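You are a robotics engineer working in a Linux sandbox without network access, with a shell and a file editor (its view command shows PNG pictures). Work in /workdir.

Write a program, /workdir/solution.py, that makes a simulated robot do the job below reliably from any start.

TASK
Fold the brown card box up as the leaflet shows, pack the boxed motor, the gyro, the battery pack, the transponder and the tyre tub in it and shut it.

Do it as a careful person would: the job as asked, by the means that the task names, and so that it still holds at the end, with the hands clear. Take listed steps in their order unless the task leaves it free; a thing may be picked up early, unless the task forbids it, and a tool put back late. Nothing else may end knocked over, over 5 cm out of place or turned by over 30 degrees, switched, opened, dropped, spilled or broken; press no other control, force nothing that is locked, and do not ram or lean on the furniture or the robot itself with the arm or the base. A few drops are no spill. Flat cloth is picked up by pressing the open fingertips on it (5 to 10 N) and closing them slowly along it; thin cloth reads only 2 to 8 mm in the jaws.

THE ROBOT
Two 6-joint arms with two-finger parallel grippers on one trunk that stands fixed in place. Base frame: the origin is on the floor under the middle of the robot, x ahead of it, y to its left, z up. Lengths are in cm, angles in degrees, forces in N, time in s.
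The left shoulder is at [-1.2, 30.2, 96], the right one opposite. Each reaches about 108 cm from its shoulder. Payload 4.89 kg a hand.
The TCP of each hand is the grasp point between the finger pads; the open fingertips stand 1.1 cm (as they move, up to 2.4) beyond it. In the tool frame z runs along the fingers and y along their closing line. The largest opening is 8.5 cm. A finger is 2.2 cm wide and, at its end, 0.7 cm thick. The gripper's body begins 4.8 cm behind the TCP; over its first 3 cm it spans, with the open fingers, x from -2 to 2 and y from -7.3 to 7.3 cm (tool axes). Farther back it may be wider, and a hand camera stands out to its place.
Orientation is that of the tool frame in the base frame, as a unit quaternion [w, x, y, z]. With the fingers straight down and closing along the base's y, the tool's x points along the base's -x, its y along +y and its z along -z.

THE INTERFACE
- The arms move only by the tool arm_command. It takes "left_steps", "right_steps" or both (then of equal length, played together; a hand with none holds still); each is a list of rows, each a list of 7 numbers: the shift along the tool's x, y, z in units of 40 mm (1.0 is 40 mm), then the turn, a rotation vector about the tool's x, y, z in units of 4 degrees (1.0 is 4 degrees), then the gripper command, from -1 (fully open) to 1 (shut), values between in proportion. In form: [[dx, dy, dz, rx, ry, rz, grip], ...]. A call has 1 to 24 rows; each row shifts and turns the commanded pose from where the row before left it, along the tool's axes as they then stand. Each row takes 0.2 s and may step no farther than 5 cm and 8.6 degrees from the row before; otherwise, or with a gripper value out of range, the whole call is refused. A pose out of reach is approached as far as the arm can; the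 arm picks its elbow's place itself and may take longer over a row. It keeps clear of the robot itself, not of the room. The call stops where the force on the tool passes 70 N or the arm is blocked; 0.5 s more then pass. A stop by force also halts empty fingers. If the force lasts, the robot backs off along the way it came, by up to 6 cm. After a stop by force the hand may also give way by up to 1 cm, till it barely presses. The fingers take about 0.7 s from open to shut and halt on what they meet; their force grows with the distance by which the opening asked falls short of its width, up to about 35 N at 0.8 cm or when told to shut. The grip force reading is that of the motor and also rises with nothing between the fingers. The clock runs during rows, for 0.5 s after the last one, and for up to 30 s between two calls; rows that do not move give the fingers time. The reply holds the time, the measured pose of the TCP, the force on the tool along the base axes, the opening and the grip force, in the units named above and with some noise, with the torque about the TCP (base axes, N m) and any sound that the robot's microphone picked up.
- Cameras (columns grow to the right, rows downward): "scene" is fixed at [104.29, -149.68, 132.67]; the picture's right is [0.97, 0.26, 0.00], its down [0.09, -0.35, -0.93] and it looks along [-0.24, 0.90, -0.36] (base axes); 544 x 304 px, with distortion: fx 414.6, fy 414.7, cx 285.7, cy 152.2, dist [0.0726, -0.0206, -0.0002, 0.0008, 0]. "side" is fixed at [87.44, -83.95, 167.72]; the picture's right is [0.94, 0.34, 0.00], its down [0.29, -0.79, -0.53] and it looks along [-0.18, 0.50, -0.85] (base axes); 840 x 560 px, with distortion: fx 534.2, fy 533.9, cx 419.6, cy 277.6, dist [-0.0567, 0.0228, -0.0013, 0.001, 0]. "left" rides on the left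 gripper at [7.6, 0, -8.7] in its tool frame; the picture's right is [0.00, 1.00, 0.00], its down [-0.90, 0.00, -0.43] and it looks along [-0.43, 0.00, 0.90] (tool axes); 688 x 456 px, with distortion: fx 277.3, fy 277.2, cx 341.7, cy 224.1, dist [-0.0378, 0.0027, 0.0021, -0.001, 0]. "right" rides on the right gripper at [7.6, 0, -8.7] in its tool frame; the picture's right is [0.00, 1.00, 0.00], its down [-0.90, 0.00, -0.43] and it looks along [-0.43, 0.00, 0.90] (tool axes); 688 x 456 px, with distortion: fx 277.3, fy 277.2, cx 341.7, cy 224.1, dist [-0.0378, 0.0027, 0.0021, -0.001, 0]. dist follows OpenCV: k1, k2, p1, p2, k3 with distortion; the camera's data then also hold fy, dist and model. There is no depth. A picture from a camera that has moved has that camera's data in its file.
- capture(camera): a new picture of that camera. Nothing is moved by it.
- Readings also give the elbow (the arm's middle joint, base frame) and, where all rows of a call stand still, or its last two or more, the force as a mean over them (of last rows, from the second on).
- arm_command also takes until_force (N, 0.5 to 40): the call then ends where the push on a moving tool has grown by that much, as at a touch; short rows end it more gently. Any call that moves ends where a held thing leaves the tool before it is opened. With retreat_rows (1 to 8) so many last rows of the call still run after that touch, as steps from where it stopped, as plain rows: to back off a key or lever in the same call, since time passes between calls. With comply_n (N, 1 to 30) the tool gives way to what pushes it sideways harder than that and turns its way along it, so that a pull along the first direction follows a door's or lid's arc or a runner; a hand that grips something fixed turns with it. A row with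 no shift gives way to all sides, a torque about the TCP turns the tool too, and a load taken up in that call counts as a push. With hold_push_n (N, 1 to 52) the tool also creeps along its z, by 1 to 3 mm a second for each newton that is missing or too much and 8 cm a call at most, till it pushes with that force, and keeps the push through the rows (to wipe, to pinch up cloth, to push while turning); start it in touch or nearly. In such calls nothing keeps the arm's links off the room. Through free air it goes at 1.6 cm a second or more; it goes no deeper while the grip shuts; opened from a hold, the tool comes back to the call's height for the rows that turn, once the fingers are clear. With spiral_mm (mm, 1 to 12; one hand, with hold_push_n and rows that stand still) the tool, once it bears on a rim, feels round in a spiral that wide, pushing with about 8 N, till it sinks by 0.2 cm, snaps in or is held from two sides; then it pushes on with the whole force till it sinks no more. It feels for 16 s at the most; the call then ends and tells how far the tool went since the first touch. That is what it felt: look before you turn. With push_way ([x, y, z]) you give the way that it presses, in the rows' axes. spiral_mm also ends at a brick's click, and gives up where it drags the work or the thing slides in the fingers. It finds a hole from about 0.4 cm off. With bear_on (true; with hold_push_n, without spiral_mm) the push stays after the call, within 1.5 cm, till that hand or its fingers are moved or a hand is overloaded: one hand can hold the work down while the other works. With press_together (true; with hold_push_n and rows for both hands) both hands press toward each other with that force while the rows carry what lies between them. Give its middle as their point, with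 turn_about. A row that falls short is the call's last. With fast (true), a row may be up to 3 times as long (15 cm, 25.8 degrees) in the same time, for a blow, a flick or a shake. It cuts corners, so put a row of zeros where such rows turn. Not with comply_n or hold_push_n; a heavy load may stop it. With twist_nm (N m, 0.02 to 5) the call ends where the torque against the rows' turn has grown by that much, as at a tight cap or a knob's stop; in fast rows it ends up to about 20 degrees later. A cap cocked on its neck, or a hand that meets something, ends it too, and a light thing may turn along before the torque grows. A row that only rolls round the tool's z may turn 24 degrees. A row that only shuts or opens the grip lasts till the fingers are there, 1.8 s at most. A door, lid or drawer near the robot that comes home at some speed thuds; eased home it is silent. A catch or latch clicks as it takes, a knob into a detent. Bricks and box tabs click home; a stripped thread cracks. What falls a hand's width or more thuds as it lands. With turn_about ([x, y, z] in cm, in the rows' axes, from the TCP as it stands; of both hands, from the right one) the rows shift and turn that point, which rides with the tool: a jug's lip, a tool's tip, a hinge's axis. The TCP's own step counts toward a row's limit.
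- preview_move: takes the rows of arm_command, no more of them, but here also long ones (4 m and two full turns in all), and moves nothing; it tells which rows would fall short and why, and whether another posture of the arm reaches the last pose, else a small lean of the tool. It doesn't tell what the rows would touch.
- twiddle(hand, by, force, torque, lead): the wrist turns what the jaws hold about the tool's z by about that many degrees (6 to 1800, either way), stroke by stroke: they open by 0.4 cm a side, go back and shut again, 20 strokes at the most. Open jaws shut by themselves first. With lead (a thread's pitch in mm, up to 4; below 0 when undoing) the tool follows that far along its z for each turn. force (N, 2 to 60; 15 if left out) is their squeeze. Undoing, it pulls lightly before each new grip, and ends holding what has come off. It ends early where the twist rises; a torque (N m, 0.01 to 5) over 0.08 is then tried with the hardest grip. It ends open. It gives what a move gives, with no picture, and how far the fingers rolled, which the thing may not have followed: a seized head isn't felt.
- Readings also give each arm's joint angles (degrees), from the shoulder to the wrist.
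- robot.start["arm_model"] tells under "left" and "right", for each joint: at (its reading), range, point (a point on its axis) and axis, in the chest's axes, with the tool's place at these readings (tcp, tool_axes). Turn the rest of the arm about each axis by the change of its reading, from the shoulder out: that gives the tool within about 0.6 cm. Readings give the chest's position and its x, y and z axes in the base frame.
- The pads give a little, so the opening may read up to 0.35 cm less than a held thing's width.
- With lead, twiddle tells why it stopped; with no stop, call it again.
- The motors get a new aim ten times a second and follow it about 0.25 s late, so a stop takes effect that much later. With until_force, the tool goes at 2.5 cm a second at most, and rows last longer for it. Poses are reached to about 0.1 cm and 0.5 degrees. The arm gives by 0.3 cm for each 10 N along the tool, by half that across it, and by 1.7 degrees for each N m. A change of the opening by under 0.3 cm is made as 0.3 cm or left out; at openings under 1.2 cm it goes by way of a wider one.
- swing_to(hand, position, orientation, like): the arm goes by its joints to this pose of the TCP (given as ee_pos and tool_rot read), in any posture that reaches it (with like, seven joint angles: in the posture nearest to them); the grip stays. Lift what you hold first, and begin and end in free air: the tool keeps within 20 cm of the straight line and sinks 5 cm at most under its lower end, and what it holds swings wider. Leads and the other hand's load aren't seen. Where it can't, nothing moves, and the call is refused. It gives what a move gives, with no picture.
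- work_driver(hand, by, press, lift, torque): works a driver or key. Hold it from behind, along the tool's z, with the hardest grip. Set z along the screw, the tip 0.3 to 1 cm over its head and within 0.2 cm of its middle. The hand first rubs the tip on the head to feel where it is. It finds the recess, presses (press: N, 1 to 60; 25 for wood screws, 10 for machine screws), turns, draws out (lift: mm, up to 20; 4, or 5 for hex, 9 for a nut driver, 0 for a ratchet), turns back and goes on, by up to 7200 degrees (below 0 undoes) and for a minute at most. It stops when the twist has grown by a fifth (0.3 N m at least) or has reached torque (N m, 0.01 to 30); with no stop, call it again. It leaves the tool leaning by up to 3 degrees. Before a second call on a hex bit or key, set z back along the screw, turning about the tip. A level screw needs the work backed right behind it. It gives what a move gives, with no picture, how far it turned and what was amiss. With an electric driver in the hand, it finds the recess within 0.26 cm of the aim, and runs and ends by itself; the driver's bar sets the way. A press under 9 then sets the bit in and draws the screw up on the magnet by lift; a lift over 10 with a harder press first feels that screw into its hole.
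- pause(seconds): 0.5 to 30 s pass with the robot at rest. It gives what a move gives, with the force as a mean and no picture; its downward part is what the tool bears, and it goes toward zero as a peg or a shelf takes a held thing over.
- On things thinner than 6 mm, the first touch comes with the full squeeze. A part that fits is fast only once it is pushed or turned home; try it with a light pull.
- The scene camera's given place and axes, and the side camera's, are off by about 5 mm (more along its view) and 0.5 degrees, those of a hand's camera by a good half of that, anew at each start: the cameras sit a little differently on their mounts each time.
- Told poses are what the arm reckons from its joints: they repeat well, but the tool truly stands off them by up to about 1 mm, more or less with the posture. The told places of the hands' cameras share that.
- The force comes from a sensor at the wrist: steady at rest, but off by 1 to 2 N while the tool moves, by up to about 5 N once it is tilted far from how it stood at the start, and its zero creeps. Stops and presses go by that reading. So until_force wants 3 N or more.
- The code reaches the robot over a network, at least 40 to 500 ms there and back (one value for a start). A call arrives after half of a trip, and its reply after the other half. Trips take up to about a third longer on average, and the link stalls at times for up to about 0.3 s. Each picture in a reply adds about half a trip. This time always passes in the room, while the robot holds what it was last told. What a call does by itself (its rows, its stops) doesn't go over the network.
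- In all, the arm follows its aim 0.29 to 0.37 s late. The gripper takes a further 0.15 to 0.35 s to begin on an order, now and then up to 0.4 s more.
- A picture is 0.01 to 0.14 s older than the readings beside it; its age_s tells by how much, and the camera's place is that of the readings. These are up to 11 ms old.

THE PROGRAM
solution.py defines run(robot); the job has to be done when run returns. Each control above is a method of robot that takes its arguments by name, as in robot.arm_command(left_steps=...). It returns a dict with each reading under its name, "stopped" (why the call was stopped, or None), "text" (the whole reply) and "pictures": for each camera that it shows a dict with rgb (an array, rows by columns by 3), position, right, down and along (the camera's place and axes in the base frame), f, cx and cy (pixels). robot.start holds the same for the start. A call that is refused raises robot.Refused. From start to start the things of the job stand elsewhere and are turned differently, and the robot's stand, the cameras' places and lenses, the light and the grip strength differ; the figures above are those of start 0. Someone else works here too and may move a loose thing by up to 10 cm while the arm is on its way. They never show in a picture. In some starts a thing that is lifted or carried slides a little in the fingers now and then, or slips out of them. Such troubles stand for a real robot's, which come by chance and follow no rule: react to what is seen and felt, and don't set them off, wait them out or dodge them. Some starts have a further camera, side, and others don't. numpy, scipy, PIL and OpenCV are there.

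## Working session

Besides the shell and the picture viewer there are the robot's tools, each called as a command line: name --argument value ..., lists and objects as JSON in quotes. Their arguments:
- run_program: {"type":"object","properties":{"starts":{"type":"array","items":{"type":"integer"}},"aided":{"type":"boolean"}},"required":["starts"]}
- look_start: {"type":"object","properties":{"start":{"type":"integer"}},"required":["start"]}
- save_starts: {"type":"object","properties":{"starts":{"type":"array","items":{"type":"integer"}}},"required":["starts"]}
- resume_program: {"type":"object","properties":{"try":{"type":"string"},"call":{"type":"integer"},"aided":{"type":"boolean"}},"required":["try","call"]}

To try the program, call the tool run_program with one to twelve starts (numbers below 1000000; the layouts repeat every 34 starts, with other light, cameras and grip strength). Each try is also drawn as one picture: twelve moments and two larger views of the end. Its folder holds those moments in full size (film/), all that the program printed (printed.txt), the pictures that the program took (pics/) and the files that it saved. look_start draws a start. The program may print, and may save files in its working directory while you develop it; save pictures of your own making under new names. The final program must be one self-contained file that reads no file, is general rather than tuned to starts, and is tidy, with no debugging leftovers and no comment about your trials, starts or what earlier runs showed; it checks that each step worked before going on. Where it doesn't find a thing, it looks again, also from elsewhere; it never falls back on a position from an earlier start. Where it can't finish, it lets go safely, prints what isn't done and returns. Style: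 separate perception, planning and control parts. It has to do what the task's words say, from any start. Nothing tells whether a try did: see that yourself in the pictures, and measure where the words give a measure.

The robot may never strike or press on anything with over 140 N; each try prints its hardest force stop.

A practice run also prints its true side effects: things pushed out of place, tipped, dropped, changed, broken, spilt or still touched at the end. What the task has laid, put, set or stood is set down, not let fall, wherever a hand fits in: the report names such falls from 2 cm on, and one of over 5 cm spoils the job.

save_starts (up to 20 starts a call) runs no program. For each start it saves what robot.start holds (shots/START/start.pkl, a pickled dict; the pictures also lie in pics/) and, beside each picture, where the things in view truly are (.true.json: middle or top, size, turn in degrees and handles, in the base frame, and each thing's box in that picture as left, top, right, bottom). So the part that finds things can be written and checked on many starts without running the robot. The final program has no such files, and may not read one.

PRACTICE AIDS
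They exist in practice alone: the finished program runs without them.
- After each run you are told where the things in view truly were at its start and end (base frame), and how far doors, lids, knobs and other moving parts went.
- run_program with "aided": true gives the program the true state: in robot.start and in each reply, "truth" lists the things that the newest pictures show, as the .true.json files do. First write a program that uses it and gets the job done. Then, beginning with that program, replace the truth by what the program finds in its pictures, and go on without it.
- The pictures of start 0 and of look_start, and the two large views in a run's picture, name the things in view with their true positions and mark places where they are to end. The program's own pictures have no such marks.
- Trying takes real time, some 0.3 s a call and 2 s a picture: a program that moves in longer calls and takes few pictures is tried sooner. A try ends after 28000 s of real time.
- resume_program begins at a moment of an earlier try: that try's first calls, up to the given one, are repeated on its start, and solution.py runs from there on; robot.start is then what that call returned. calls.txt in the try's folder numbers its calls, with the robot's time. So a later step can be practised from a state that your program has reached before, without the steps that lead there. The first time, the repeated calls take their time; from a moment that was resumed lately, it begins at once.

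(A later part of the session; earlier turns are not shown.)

run_program --starts '[0,3,15,25]' --aided true

```text
start 0: the program ran to its end; ended at 901 s after 335 calls; force stops 0; side effects: none; picture: runs/060_start0/film.png
truly, at the start (base frame, cm): brown card box middle [80.3, -33.7, 74.1], turned 41.0 degrees; boxed motor middle [106.7, -54.8, 75.2], turned 19.0 degrees; brown card box inside top [80.2, -33.6, 74.3], turned 41.0 degrees; gyro middle [102.7, -35.6, 75.0], turned 107.0 degrees; battery pack middle [97.3, -52.7, 75.2], turned 117.0 degrees; transponder middle [43.2, 2.0, 75.0], turned 131.0 degrees; tyre tub middle [45.0, -9.5, 75.1], turned 168.0 degrees; brown card box lid flap middle [61.7, -12.1, 74.1], turned to 0.0 degrees (shut 90.0, open 0.0); brown card box lid middle [67.6, -19.0, 74.1], turned to 0.0 degrees (shut 90.0, open 0.0); brown card box right lid wing middle [75.9, -11.5, 74.1], turned to 0.0 degrees (shut 90.0, open 0.0); brown card box left lid wing middle [59.0, -26.0, 74.1], turned to 0.0 degrees (shut 90.0, open 0.0); card box leaflet middle [89.8, -9.1, 88.5], turned -45.0 degrees; brown card box back wall middle [73.8, -26.1, 74.1], turned to -0.0 degrees (shut 90.0, open 0.0); brown card box left back ear middle [64.6, -34.1, 74.1], turned to 0.0 degrees (shut 90.0, open 0.0); brown card box right back ear middle [83.1, -18.2, 74.1], turned to 0.0 degrees (shut 90.0, open 0.0); brown card box left side middle [71.0, -41.7, 74.1], turned to 0.0 degrees (shut 90.0, open 0.0)
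truly, at the end (base frame, cm): brown card box middle [71.1, -30.5, 74.2], turned 45.0 degrees; boxed motor middle [106.7, -54.8, 75.2], turned 19.0 degrees; brown card box inside top [71.0, -30.3, 74.3], turned 45.0 degrees; gyro middle [102.7, -35.6, 75.0], turned 107.0 degrees; battery pack middle [97.3, -52.7, 75.2], turned 117.0 degrees; transponder middle [43.2, 2.0, 75.0], turned 131.0 degrees; tyre tub middle [34.0, -4.9, 75.1], turned 169.0 degrees; brown card box right lid wing middle [64.9, -8.7, 74.2], turned to 0.4 degrees (shut 90.0, open 0.0); brown card box lid middle [57.3, -16.8, 74.1], turned to 0.1 degrees (shut 90.0, open 0.0); brown card box right back ear middle [71.0, -20.8, 76.7], turned to 93.5 degrees (shut 90.0, open 0.0); brown card box lid flap middle [50.9, -10.5, 74.2], turned to 0.0 degrees (shut 90.0, open 0.0); brown card box back wall middle [64.0, -23.5, 74.2], turned to -0.1 degrees (shut 90.0, open 0.0); brown card box left back ear middle [61.3, -30.4, 76.7], turned to 90.9 degrees (shut 90.0, open 0.0); brown card box right side middle [77.9, -23.6, 76.7], turned to 90.2 degrees (shut 90.0, open 0.0); brown card box left lid wing middle [49.2, -24.5, 74.2], turned to 0.1 degrees (shut 90.0, open 0.0); card box leaflet middle [89.8, -9.1, 88.5], turned -45.0 degrees
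truly, parts that move: brown card box lid flap turns from 90 (shut) to 0 (open) degrees: 0 at the start, 0 to 0 on the way, 0 at the end; brown card box lid turns from 90 (shut) to 0 (open) degrees: 0 at the start, -0.1 to 0.1 on the way, 0.1 at the end; brown card box right lid wing turns from 90 (shut) to 0 (open) degrees: 0 at the start, 0 to 0.4 on the way, 0.4 at the end; brown card box left lid wing turns from 90 (shut) to 0 (open) degrees: 0 at the start, 0 to 0.2 on the way, 0.1 at the end; brown card box back wall turns from 90 (shut) to 0 (open) degrees: -0 at the start, -0.1 to 0.7 on the way, -0.1 at the end; brown card box left back ear turns from 90 (shut) to 0 (open) degrees: 0 at the start, -44.6 to 162.5 on the way, 90.9 at the end; brown card box right back ear turns from 90 (shut) to 0 (open) degrees: 0 at the start, -42.5 to 166.4 on the way, 93.5 at the end; brown card box left side turns from 90 (shut) to 0 (open) degrees: 0 at the start, 0 to 148.5 on the way, 90 at the end
[256] Mishap: the front stands at 88 degrees.
[286] Mishap: the box is not where it was.
[304] Mishap: the box is not where it was.
[316] Mishap: the box is not where it was.
[325] Mishap: the box is not where it was.
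[334] Mishap: the box is not where it was.
[335] Stopped: no success in 5 tries. Not done: fold the left wing up; fold the right wing up; fold the flap up; pack the boxed motor; pack the gyro; pack the battery pack; pack the transponder; pack the tyre tub; raise the lid; shut the box.

start 3: the program ran to its end; ended at 1745 s after 592 calls; force stops 1, the hardest at 70 N; side effects: none; picture: runs/060_start3/film.png
truly, at the start (base frame, cm): brown card box middle [82.6, -25.2, 74.1], turned 65.0 degrees; boxed motor middle [93.9, -50.8, 75.2], turned -12.0 degrees; brown card box inside top [82.4, -25.1, 74.3], turned 65.0 degrees; gyro middle [112.3, -41.7, 75.0], turned -83.0 degrees; battery pack middle [108.1, -33.6, 75.2], turned 59.0 degrees; transponder middle [65.3, 7.6, 75.0], turned -128.0 degrees; tyre tub middle [47.6, 0.2, 75.1], turned -155.0 degrees; brown card box right lid wing middle [69.5, -6.7, 74.1], turned to 0.0 degrees (shut 90.0, open 0.0); brown card box lid flap middle [56.9, -13.0, 74.1], turned to 0.0 degrees (shut 90.0, open 0.0); brown card box right back ear middle [78.8, -9.9, 74.1], turned to 0.0 degrees (shut 90.0, open 0.0); brown card box lid middle [65.0, -16.9, 74.1], turned to -0.0 degrees (shut 90.0, open 0.0); brown card box left lid wing middle [60.0, -26.8, 74.1], turned to 0.0 degrees (shut 90.0, open 0.0); card box leaflet middle [96.9, -2.1, 88.5], turned -45.0 degrees; brown card box left back ear middle [68.4, -32.0, 74.1], turned to 0.0 degrees (shut 90.0, open 0.0); brown card box back wall middle [73.6, -20.9, 74.1], turned to -0.0 degrees (shut 90.0, open 0.0); brown card box right side middle [87.8, -14.1, 74.1], turned to 0.0 degrees (shut 90.0, open 0.0)
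truly, at the end (base frame, cm): brown card box middle [72.8, -26.7, 74.1], turned 54.0 degrees; boxed motor middle [69.5, -25.5, 75.5], turned -37.0 degrees; brown card box inside top [72.7, -26.6, 74.3], turned 54.0 degrees; gyro middle [77.0, -24.7, 75.3], turned -37.0 degrees; battery pack middle [74.1, -28.8, 75.5], turned 143.0 degrees; transponder middle [72.7, -21.4, 75.3], turned 143.0 degrees; tyre tub middle [69.2, -31.0, 75.4], turned -142.0 degrees; brown card box wall top middle [78.5, -31.0, 79.3], turned to 85.1 degrees (shut 90.0, open 0.0); brown card box inner wall middle [78.2, -30.7, 76.8], turned to 94.0 degrees (shut 90.0, open 0.0); brown card box front wall middle [78.8, -31.2, 76.7], turned to 89.5 degrees (shut 90.0, open 0.0); brown card box left front ear middle [74.5, -36.4, 76.8], turned to 89.6 degrees (shut 90.0, open 0.0); brown card box right front ear middle [82.5, -25.5, 76.8], turned to 89.6 degrees (shut 90.0, open 0.0); brown card box left side middle [67.0, -34.5, 76.7], turned to 89.0 degrees (shut 90.0, open 0.0); brown card box right side middle [78.6, -18.9, 76.7], turned to 89.0 degrees (shut 90.0, open 0.0); brown card box lid flap middle [61.2, -18.2, 92.5], turned to 54.4 degrees (shut 90.0, open 0.0); brown card box lid middle [62.1, -18.8, 84.3], turned to 25.3 degrees (shut 90.0, open 0.0)
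truly, parts that move: brown card box right lid wing turns from 90 (shut) to 0 (open) degrees: 0 at the start, 0 to 166.8 on the way, 96.4 at the end; brown card box lid flap turns from 90 (shut) to 0 (open) degrees: 0 at the start, 0 to 94.7 on the way, 54.4 at the end; brown card box right back ear turns from 90 (shut) to 0 (open) degrees: 0 at the start, -18.4 to 163 on the way, 92.4 at the end; brown card box lid turns from 90 (shut) to 0 (open) degrees: -0 at the start, -0.6 to 53.6 on the way, 25.3 at the end; brown card box left lid wing turns from 90 (shut) to 0 (open) degrees: 0 at the start, 0 to 166.4 on the way, 95.9 at the end; brown card box left back ear turns from 90 (shut) to 0 (open) degrees: 0 at the start, -36.5 to 163.9 on the way, 92.8 at the end; brown card box back wall turns from 90 (shut) to 0 (open) degrees: -0 at the start, -0.2 to 90.6 on the way, 45.3 at the end; brown card box right side turns from 90 (shut) to 0 (open) degrees: 0 at the start, 0 to 127.4 on the way, 89 at the end
[8] Mishap: the box is not where it was.
[16] Mishap: the box is not where it was.
[105] Mishap: the edge slipped off the finger.
[114] Mishap: the right stands at 24 degrees.
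[510] Mishap: stopped in row 4 (right hand): the force on the tool passed its limit at 70 N (the readings are from after the stop); the commanded pose is now the measured one.
[524] Mishap: the box is not in sight.
[533] Mishap: the box is not where it was.
[550] Mishap: the box is not where it was.
[569] Mishap: the box is not where it was.
[589] Mishap: the box is not where it was.
[592] Stopped: no success in 5 tries. Not done: shut the box.

start 15: the program ran to its end; ended at 884 s after 309 calls; force stops 0; side effects: none; picture: runs/060_start15/film.png
truly, at the start (base frame, cm): brown card box middle [79.6, -30.3, 74.1], turned 47.0 degrees; boxed motor middle [89.3, -54.9, 75.2], turned 86.0 degrees; brown card box inside top [79.5, -30.1, 74.3], turned 47.0 degrees; gyro middle [102.9, -42.0, 75.0], turned 24.0 degrees; battery pack middle [97.4, -48.8, 75.2], turned 156.0 degrees; transponder middle [40.3, 4.0, 75.0], turned 22.0 degrees; tyre tub middle [47.7, -8.1, 75.1], turned -107.0 degrees; brown card box lid flap middle [58.9, -10.8, 74.1], turned to 0.0 degrees (shut 90.0, open 0.0); brown card box right lid wing middle [72.8, -8.6, 74.1], turned to 0.0 degrees (shut 90.0, open 0.0); brown card box lid middle [65.4, -17.0, 74.1], turned to 0.0 degrees (shut 90.0, open 0.0); brown card box left lid wing middle [57.6, -24.9, 74.1], turned to 0.0 degrees (shut 90.0, open 0.0); brown card box left back ear middle [64.0, -32.4, 74.1], turned to 0.0 degrees (shut 90.0, open 0.0); card box leaflet middle [88.2, -8.3, 88.5], turned -44.0 degrees; brown card box right back ear middle [80.7, -14.6, 74.1], turned to 0.0 degrees (shut 90.0, open 0.0); brown card box left side middle [71.3, -39.2, 74.1], turned to 0.0 degrees (shut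 90.0, open 0.0); brown card box back wall middle [72.3, -23.4, 74.1], turned to -0.0 degrees (shut 90.0, open 0.0)
truly, at the end (base frame, cm): brown card box middle [66.6, -26.1, 74.1], turned 47.0 degrees; boxed motor middle [89.3, -54.9, 75.2], turned 86.0 degrees; brown card box inside top [66.5, -26.0, 74.3], turned 47.0 degrees; gyro middle [102.9, -42.0, 75.0], turned 24.0 degrees; battery pack middle [97.4, -48.8, 75.2], turned 156.0 degrees; transponder middle [40.3, 4.0, 75.0], turned 22.0 degrees; tyre tub middle [52.5, 9.1, 75.1], turned -107.0 degrees; brown card box right back ear middle [66.6, -16.4, 77.0], turned to 98.4 degrees (shut 90.0, open 0.0); brown card box left back ear middle [56.5, -26.8, 77.2], turned to 92.9 degrees (shut 90.0, open 0.0); brown card box left side middle [59.7, -33.6, 76.7], turned to 78.1 degrees (shut 90.0, open 0.0); brown card box right side middle [73.4, -18.9, 76.7], turned to 83.4 degrees (shut 90.0, open 0.0); brown card box left front ear middle [66.7, -36.2, 77.3], turned to 93.3 degrees (shut 90.0, open 0.0); brown card box back wall middle [59.3, -19.3, 74.1], turned to 0.0 degrees (shut 90.0, open 0.0); brown card box right front ear middle [76.4, -25.7, 77.0], turned to 94.3 degrees (shut 90.0, open 0.0); card box leaflet middle [88.2, -8.3, 88.5], turned -44.0 degrees; brown card box right lid wing middle [59.8, -4.5, 74.2], turned to 0.1 degrees (shut 90.0, open 0.0)
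truly, parts that move: brown card box lid flap turns from 90 (shut) to 0 (open) degrees: 0 at the start, 0 to 0 on the way, -0 at the end; brown card box right lid wing turns from 90 (shut) to 0 (open) degrees: 0 at the start, 0 to 0.1 on the way, 0.1 at the end; brown card box lid turns from 90 (shut) to 0 (open) degrees: 0 at the start, -0.1 to 0 on the way, -0 at the end; brown card box left lid wing turns from 90 (shut) to 0 (open) degrees: 0 at the start, 0 to 0.1 on the way, 0 at the end; brown card box left back ear turns from 90 (shut) to 0 (open) degrees: 0 at the start, -39.7 to 163.6 on the way, 92.9 at the end; brown card box right back ear turns from 90 (shut) to 0 (open) degrees: 0 at the start, -35.8 to 166.6 on the way, 98.4 at the end; brown card box left side turns from 90 (shut) to 0 (open) degrees: 0 at the start, 0 to 147.1 on the way, 78.1 at the end; brown card box back wall turns from 90 (shut) to 0 (open) degrees: -0 at the start, -0 to 0.2 on the way, 0 at the end
[198] Mishap: a pose was out of reach.
[225] Mishap: a pose was out of reach.
[252] Mishap: a pose was out of reach.
[279] Mishap: a pose was out of reach.
[306] Mishap: a pose was out of reach.
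[308] Stopped: no success in 5 tries. Not done: turn the right back ear in; crease the top of the front wall; roll the front wall over the ears; fold the left wing up; fold the right wing up; fold the flap up; pack the boxed motor; pack the gyro; pack the battery pack; pack the transponder; pack the tyre tub; raise the lid; shut the box.

start 25: the program ran to its end; ended at 1768 s after 654 calls; force stops 0; side effects: none; picture: runs/060_start25/film.png
truly, at the start (base frame, cm): brown card box middle [64.8, -24.8, 74.1], turned -133.0 degrees; boxed motor middle [99.1, -62.2, 75.2], turned -9.0 degrees; brown card box inside top [64.9, -24.9, 74.3], turned -133.0 degrees; gyro middle [102.4, -39.7, 75.0], turned 26.0 degrees; battery pack middle [96.6, -52.3, 75.2], turned -86.0 degrees; transponder middle [59.4, -0.8, 75.0], turned 39.0 degrees; tyre tub middle [41.3, 3.4, 75.1], turned -153.0 degrees; brown card box left front ear middle [65.7, -9.1, 74.1], turned to -0.0 degrees (shut 90.0, open 0.0); brown card box right back ear middle [63.8, -40.5, 74.1], turned to 0.0 degrees (shut 90.0, open 0.0); card box leaflet middle [86.1, -10.5, 88.5], turned -44.0 degrees; brown card box right lid wing middle [71.8, -46.4, 74.1], turned to 0.0 degrees (shut 90.0, open 0.0); brown card box right side middle [56.5, -33.8, 74.1], turned to -0.0 degrees (shut 90.0, open 0.0); brown card box inner wall middle [53.2, -14.2, 74.1], turned to -0.0 degrees (shut 90.0, open 0.0); brown card box left side middle [73.0, -15.8, 74.1], turned to 0.0 degrees (shut 90.0, open 0.0); brown card box wall top middle [55.3, -16.1, 74.1], turned to -0.0 degrees (shut 90.0, open 0.0); brown card box front wall middle [57.4, -18.1, 74.1], turned to -0.0 degrees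 (shut 90.0, open 0.0)
truly, at the end (base frame, cm): brown card box middle [50.6, -20.5, 74.2], turned -130.0 degrees; boxed motor middle [45.7, -21.9, 75.5], turned -41.0 degrees; brown card box inside top [50.7, -20.6, 74.3], turned -130.0 degrees; gyro middle [49.1, -18.0, 75.3], turned -40.0 degrees; battery pack middle [49.6, -25.3, 75.5], turned -41.0 degrees; transponder middle [53.8, -22.2, 75.3], turned -40.0 degrees; tyre tub middle [54.2, -16.4, 75.5], turned -153.0 degrees; brown card box lid flap middle [56.6, -25.6, 92.8], turned to 56.8 degrees (shut 90.0, open 0.0); brown card box left lid wing middle [62.8, -19.0, 85.1], turned to 94.1 degrees (shut 90.0, open 0.0); brown card box lid middle [58.4, -27.1, 84.9], turned to 44.6 degrees (shut 90.0, open 0.0); brown card box right lid wing middle [51.0, -32.8, 85.1], turned to 93.7 degrees (shut 90.0, open 0.0); brown card box left back ear middle [60.4, -20.0, 76.7], turned to 89.6 degrees (shut 90.0, open 0.0); brown card box back wall middle [57.5, -26.4, 76.1], turned to 49.6 degrees (shut 90.0, open 0.0); brown card box wall top middle [45.2, -15.9, 79.2], turned to 95.1 degrees (shut 90.0, open 0.0); brown card box left front ear middle [49.6, -10.8, 76.7], turned to 89.6 degrees (shut 90.0, open 0.0); card box leaflet middle [86.1, -10.5, 88.5], turned -44.0 degrees
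truly, parts that move: brown card box left front ear turns from 90 (shut) to 0 (open) degrees: -0 at the start, -35.4 to 164.4 on the way, 89.6 at the end; brown card box right back ear turns from 90 (shut) to 0 (open) degrees: 0 at the start, -44.1 to 164.7 on the way, 89.1 at the end; brown card box right lid wing turns from 90 (shut) to 0 (open) degrees: 0 at the start, -0.4 to 166.9 on the way, 93.7 at the end; brown card box right side turns from 90 (shut) to 0 (open) degrees: -0 at the start, -0 to 148.4 on the way, 90.1 at the end; brown card box inner wall turns from 90 (shut) to 0 (open) degrees: -0 at the start, -0.8 to 109.5 on the way, 84.1 at the end; brown card box left side turns from 90 (shut) to 0 (open) degrees: 0 at the start, 0 to 146.5 on the way, 90.6 at the end; brown card box wall top turns from 90 (shut) to 0 (open) degrees: -0 at the start, -0 to 145.1 on the way, 95.1 at the end; brown card box front wall turns from 90 (shut) to 0 (open) degrees: -0 at the start, -0.1 to 90.5 on the way, 89.5 at the end
[289] Mishap: the edge slipped off the finger.
[298] Mishap: the left wing stands at 10 degrees.
[531] Mishap: the back stands at 89 degrees.
[572] Mishap: the back stands at 44 degrees.
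[588] Mishap: cannot find the box.
[638] Mishap: the box is not in sight.
[654] Mishap: cannot find the box.
[654] Stopped: no success in 5 tries. Not done: shut the box.
```

```bash
cd /workdir; ls; ls dev src runs | head -120; wc -l src/*
```

```text
dev
pics
runs
shots
solution.py
src
start0
tmp
dev:
_res.py
a.py
both.sh
dbg.py
e1.py
e2.py
e3.py
e4.py
e5.py
e6.py
e7.py
e8.py
e9.py
fake.py
feas.py
layouts.py
ld.py
lg.sh
mk.sh
res.py
rs.sh
scan.py
sh.py
sub.py
tl.py
vis.py
w.py
xlib.py

runs:
003_start0
004_start0
005_start0
006_start0
007_start0
008_start0
009_start0
010_start0
011_start0
012_start0
013_start0
014_start0
015_start0
016_start0
017_start0
018_start0
019_start0
020_start0
021_start0
022_start0
023_start0
024_start0
025_start0
026_start0
027_start0
028_start0
029_start0
030_start0
031_start0
032_start0
033_start0
034_start0
035_start0
036_start0
037_start0
038_start0
039_start10
039_start15
039_start18
039_start20
039_start25
039_start28
039_start3
039_start4
039_start6
040_start20
041_start0
042_start0
043_start0
044_start0
044_start20
044_start4
045_start0
046_start4
047_start4
048_start4
049_start4
050_start4
051_start4
052_start4
053_start4
054_start4
055_start4
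056_start4
057_start4
058_start4
059_start4
060_start0
060_start15
060_start25
060_start3

src:
a_geometry.py
b_box.py
c_arm.py
d_perception.py
e_strokes.py
f_planning.py
f_planning_places.py
g_control.py
h_job.py
   114 src/a_geometry.py
   170 src/b_box.py
   217 src/c_arm.py
   398 src/d_perception.py
   274 src/e_strokes.py
   242 src/f_planning.py
   244 src/f_planning_places.py
   285 src/g_control.py
   301 src/h_job.py
  2245 total
```

```bash
cd /workdir; cat src/a_geometry.py src/b_box.py
```

```text
"""Folds the card box as its leaflet shows, packs the five parts in it and shuts it.

Lengths are in cm, angles in degrees and forces in N; poses are 4 x 4 matrices.
"""
import itertools
import re
from collections import Counter
from contextlib import suppress
from dataclasses import dataclass, field, replace
from functools import cache, cached_property

import cv2
import numpy as np
from scipy.optimize import least_squares
from scipy.spatial.transform import Rotation

X, Y, Z = np.eye(3)
HANDS = ("left", "right")


class Trouble(Exception):
    """A step that cannot be done or did not work."""


# ======================================================================================
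# Geometry
# ======================================================================================

def sin(degrees):
    return np.sin(np.radians(degrees))


def cos(degrees):
    return np.cos(np.radians(degrees))


def bearing(vector):
    return float(np.degrees(np.arctan2(vector[1], vector[0])))


def heading(degrees):
    return np.array([cos(degrees), sin(degrees), 0.0])


def wrapped(degrees, period=360.0):
    return (degrees + period / 2) % period - period / 2


def unit(vector):
    vector = np.asarray(vector, float)
    return vector / np.linalg.norm(vector)


def turn(axis, degrees):
    return cv2.Rodrigues(unit(axis) * np.radians(degrees))[0]


def pose(position, rotation=np.eye(3)):
    result = np.eye(4)
    result[:3, :3], result[:3, 3] = rotation, position
    return result


def swing(point, axis, degrees):
    """The motion that turns space about the line through point."""
    rotation = turn(axis, degrees)
    return pose(point - rotation @ point, rotation)


def frame(z, y):
    """The rotation with this z axis whose y axis lies nearest to y."""
    z = unit(z)
    y = unit(y - z * np.dot(y, z))
    return np.column_stack([np.cross(y, z), y, z])


def carry(motion, points):
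    return np.asarray(points, float) @ motion[:3, :3].T + motion[:3, 3]


def shifted(place, by):
    return pose(place[:3, 3] + by, place[:3, :3])


def moved_on_table(place, change):
    """The place shifted along its own x and y, and turned about the upright."""
    return place @ pose((change[0], change[1], 0), turn(Z, change[2]))


def border(corners, spacing):
    """Points along a polygon's sides, with the direction of the side at each."""
    corners = np.asarray(corners, float)
    points, directions = [], []
    for start, end in zip(corners, np.roll(corners, -1, 0)):
        count = max(1, round(np.linalg.norm(end - start) / spacing))
        points.append(start + np.outer((np.arange(count) + 0.5) / count, end - start))
        directions.append(np.tile(unit(end - start), (count, 1)))
    return np.concatenate(points), np.concatenate(directions)


def turn_between(start, end):
    """The rotation vector, in degrees and in the axes of start, that leads to end."""
    return np.degrees(Rotation.from_matrix(start[:3, :3].T @ end[:3, :3]).as_rotvec())


def gap(start, end):
    return np.linalg.norm(end[:3, 3] - start[:3, 3]), np.linalg.norm(turn_between(start, end))


def blend(start, end, share):
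    rotation = Rotation.from_rotvec(np.radians(turn_between(start, end)) * share).as_matrix()
    return pose(start[:3, 3] + share * (end[:3, 3] - start[:3, 3]), start[:3, :3] @ rotation)


# ======================================================================================
# Model of the box and of the parts
# ======================================================================================
# The box's frame lies on the table under the middle of its floor: y points to the lid and
# x to the right side. Panels are given as they lie in the flat blank.

CARD = 0.3
CREASE_HEIGHT = CARD / 2
SIDE_X, SIDE_EDGE = 9.65, 14.8
EAR_Y, EAR_END = 7.07, 13.05
WALL_Y, WALL_HEIGHT = 7.4, 5.12
TOP_Y, INNER_Y, INNER_END = 12.5, 13.2, 18.2
LID_Y, FLAP_Y, FLAP_END = 12.52, 26.3, 30.6
WING_X, WING_EDGE = 9.2, 13.6


@dataclass
class Panel:
    """The panel hangs on its parent by a crease through hinge and lies beyond it toward outward."""
    parent: str
    hinge: np.ndarray
    outward: np.ndarray
    outline: list

    @cached_property
    def axis(self):
        return np.cross(self.outward, Z)

    @cached_property
    def rim(self):
        """Points along the outline, halfway through the card, with the outline's direction at each."""
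        return border([(x, y, CREASE_HEIGHT) for x, y in self.outline], 0.6)

    @cached_property
    def free_rim(self):
        points, directions = self.rim
        free = (points - self.hinge) @ self.outward > 0.6
        return points[free], directions[free]

    @cached_property
    def dots(self):
        """Points spread over the panel."""
        corners = np.float32(self.outline)
        spans = [np.linspace(low + 0.3, high - 0.3, 2 + int((high - low) / 3.5))
                 for low, high in zip(corners.min(0), corners.max(0))]
        return np.array([(x, y, CREASE_HEIGHT) for x, y in itertools.product(*spans)
                         if cv2.pointPolygonTest(corners, (float(x), float(y)), True) > 0.2])


def box_panels():
    def panel(parent, x, y, outward, outline):
        return Panel(parent, np.array([x, y, CREASE_HEIGHT]), outward, outline)

    def strip(half_width, start, end, end_half_width=None):
        last = end_half_width or half_width
        return [(-half_width, start), (half_width, start), (last, end), (-last, end)]

    panels = {
        "floor": panel(None, 0, 0, X, strip(SIDE_X, -WALL_Y, WALL_Y)),
        "front": panel("floor", 0, -WALL_Y, -Y, strip(SIDE_X, -WALL_Y, -TOP_Y)),
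        "top": panel("front", 0, -TOP_Y, -Y, strip(9.35, -TOP_Y, -INNER_Y)),
        "inner": panel("top", 0, -INNER_Y, -Y, strip(9.35, -INNER_Y, -INNER_END, 9.1)),
        "back": panel("floor", 0, WALL_Y, Y, strip(SIDE_X, WALL_Y, LID_Y)),
        "lid": panel("back", 0, LID_Y, Y, strip(WING_X, LID_Y, FLAP_Y)),
        "flap": panel("lid", 0, FLAP_Y, Y, strip(8.8, FLAP_Y, FLAP_END, 7.6)),
    }
    for side, sign in SIDES.items():
        panels[side] = panel("floor", sign * SIDE_X, 0, sign * X, [
            (sign * x, y) for x, y in ((SIDE_X, -EAR_Y), (SIDE_EDGE, -EAR_Y), (SIDE_EDGE, EAR_Y), (SIDE_X, EAR_Y))])
        for end, way in ENDS.items():
            panels[f"{side} {end} ear"] = panel(side, sign * SIDE_X, way * EAR_Y, way * Y, [
                (sign * x, way * y) for x, y in ((10.1, EAR_Y), (14.7, EAR_Y), (14.55, 11.1), (13.4, EAR_END),
                                                 (10.1, EAR_END))])
        panels[f"{side} wing"] = panel("lid", sign * WING_X, 21, sign * X, [
            (sign * x, y) for x, y in ((WING_X, 12.9), (11.7, 14.5), (WING_EDGE, 17.8), (WING_EDGE, 24.05),
                                       (WING_X, 25.75))])
    return panels


SIDES = {"left": -1, "right": 1}
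ENDS = {"front": -1, "back": 1}
PANELS = box_panels()


def hanging_on(name):
    """The panel and all that turn with it."""
    return [name] + [below for child, panel in PANELS.items() if panel.parent == name for below in hanging_on(child)]


def sprung_back(folded):
    """The angle at which a crease rests after it was folded so far."""
    return max(0.0, 0.58 * (folded - 8))


@dataclass
class Box:
    """Where the box stands, how far each crease is folded, and the places, in its frame, of the parts in it."""
    place: np.ndarray
    folds: dict = field(default_factory=dict)
    load: dict = field(default_factory=dict)

    @property
    def is_locked(self):
        return self.folds.get("inner", 0) > 45

    def folded(self, folds):
        return replace(self, folds={**self.folds, **folds})

    def at(self, place):
        return replace(self, place=place)

    def dots(self):
        motions = self.motions()
        return np.concatenate([carry(motions[name], panel.dots) for name, panel in PANELS.items()])

    def rim(self):
        motions = self.motions()
        return np.concatenate([carry(motions[name], panel.rim[0][::2]) for name, panel in PANELS.items()])

    def motions(self):
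        """For each panel, what takes it from the flat blank's axes to the base frame."""
        motions = {None: self.place}
        for name, panel in PANELS.items():
            motions[name] = motions[panel.parent] @ swing(panel.hinge, panel.axis, self.folds.get(name, 0.0))
        return motions

    def blocks(self, without=()):
        motions = self.motions()
        return [block(motions[name], (*np.min(panel.outline, 0), 0), (*np.max(panel.outline, 0), CARD))
                for name, panel in PANELS.items() if name not in without]

    def load_blocks(self):
        return [part.block(self.place @ place) for part, place in self.load.items()]


@dataclass(frozen=True)
class Part:
    """A thing to pack: its length, width and height, the range of its hue and how vivid it is at least."""
    name: str
    size: tuple
    hues: tuple
    vividness: float
    is_round: bool = False

    @cached_property
    def corners(self):
        if self.is_round:
            foot = [self.size[0] / 2 * heading(angle) for angle in range(0, 360, 20)]
        else:
            foot = [np.multiply(self.size, (x, y, 0)) / 2 for x in (-1, 1) for y in (-1, 1)]
        return np.concatenate([foot, foot + self.size[2] * Z])

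    @cached_property
    def waist(self):
        """Points round the part and in its middle, at half its height."""
        hull = cv2.convexHull(np.float32(self.corners[:, :2]))[:, 0]
        return np.array([(x, y, self.size[2] / 2) for x, y in [(0, 0), *hull, *border(hull, 1.0)[0]]])

    def matched(self, place, like):
        """The same place, turned as near to like as the part's symmetry allows."""
        angle = 0.0 if self.is_round else wrapped(bearing(place[:3, 0]) - bearing(like[:3, 0]), 180)
        return pose(place[:3, 3], turn(Z, angle) @ like[:3, :3])

    def block(self, place):
        return block(place, self.corners.min(0), self.corners.max(0))


PARTS = (Part("boxed motor", (4.8, 3.0, 2.4), (182, 215), 0.65), Part("gyro", (4.2, 3.2, 2.0), (12, 37), 0.8),
         Part("battery pack", (5.0, 2.6, 2.5), (130, 181), 0.33), Part("transponder", (4.6, 2.8, 2.0), (230, 285), 0.45),
         Part("tyre tub", (4.4, 4.4, 2.3), (41, 66), 0.55, is_round=True))
```

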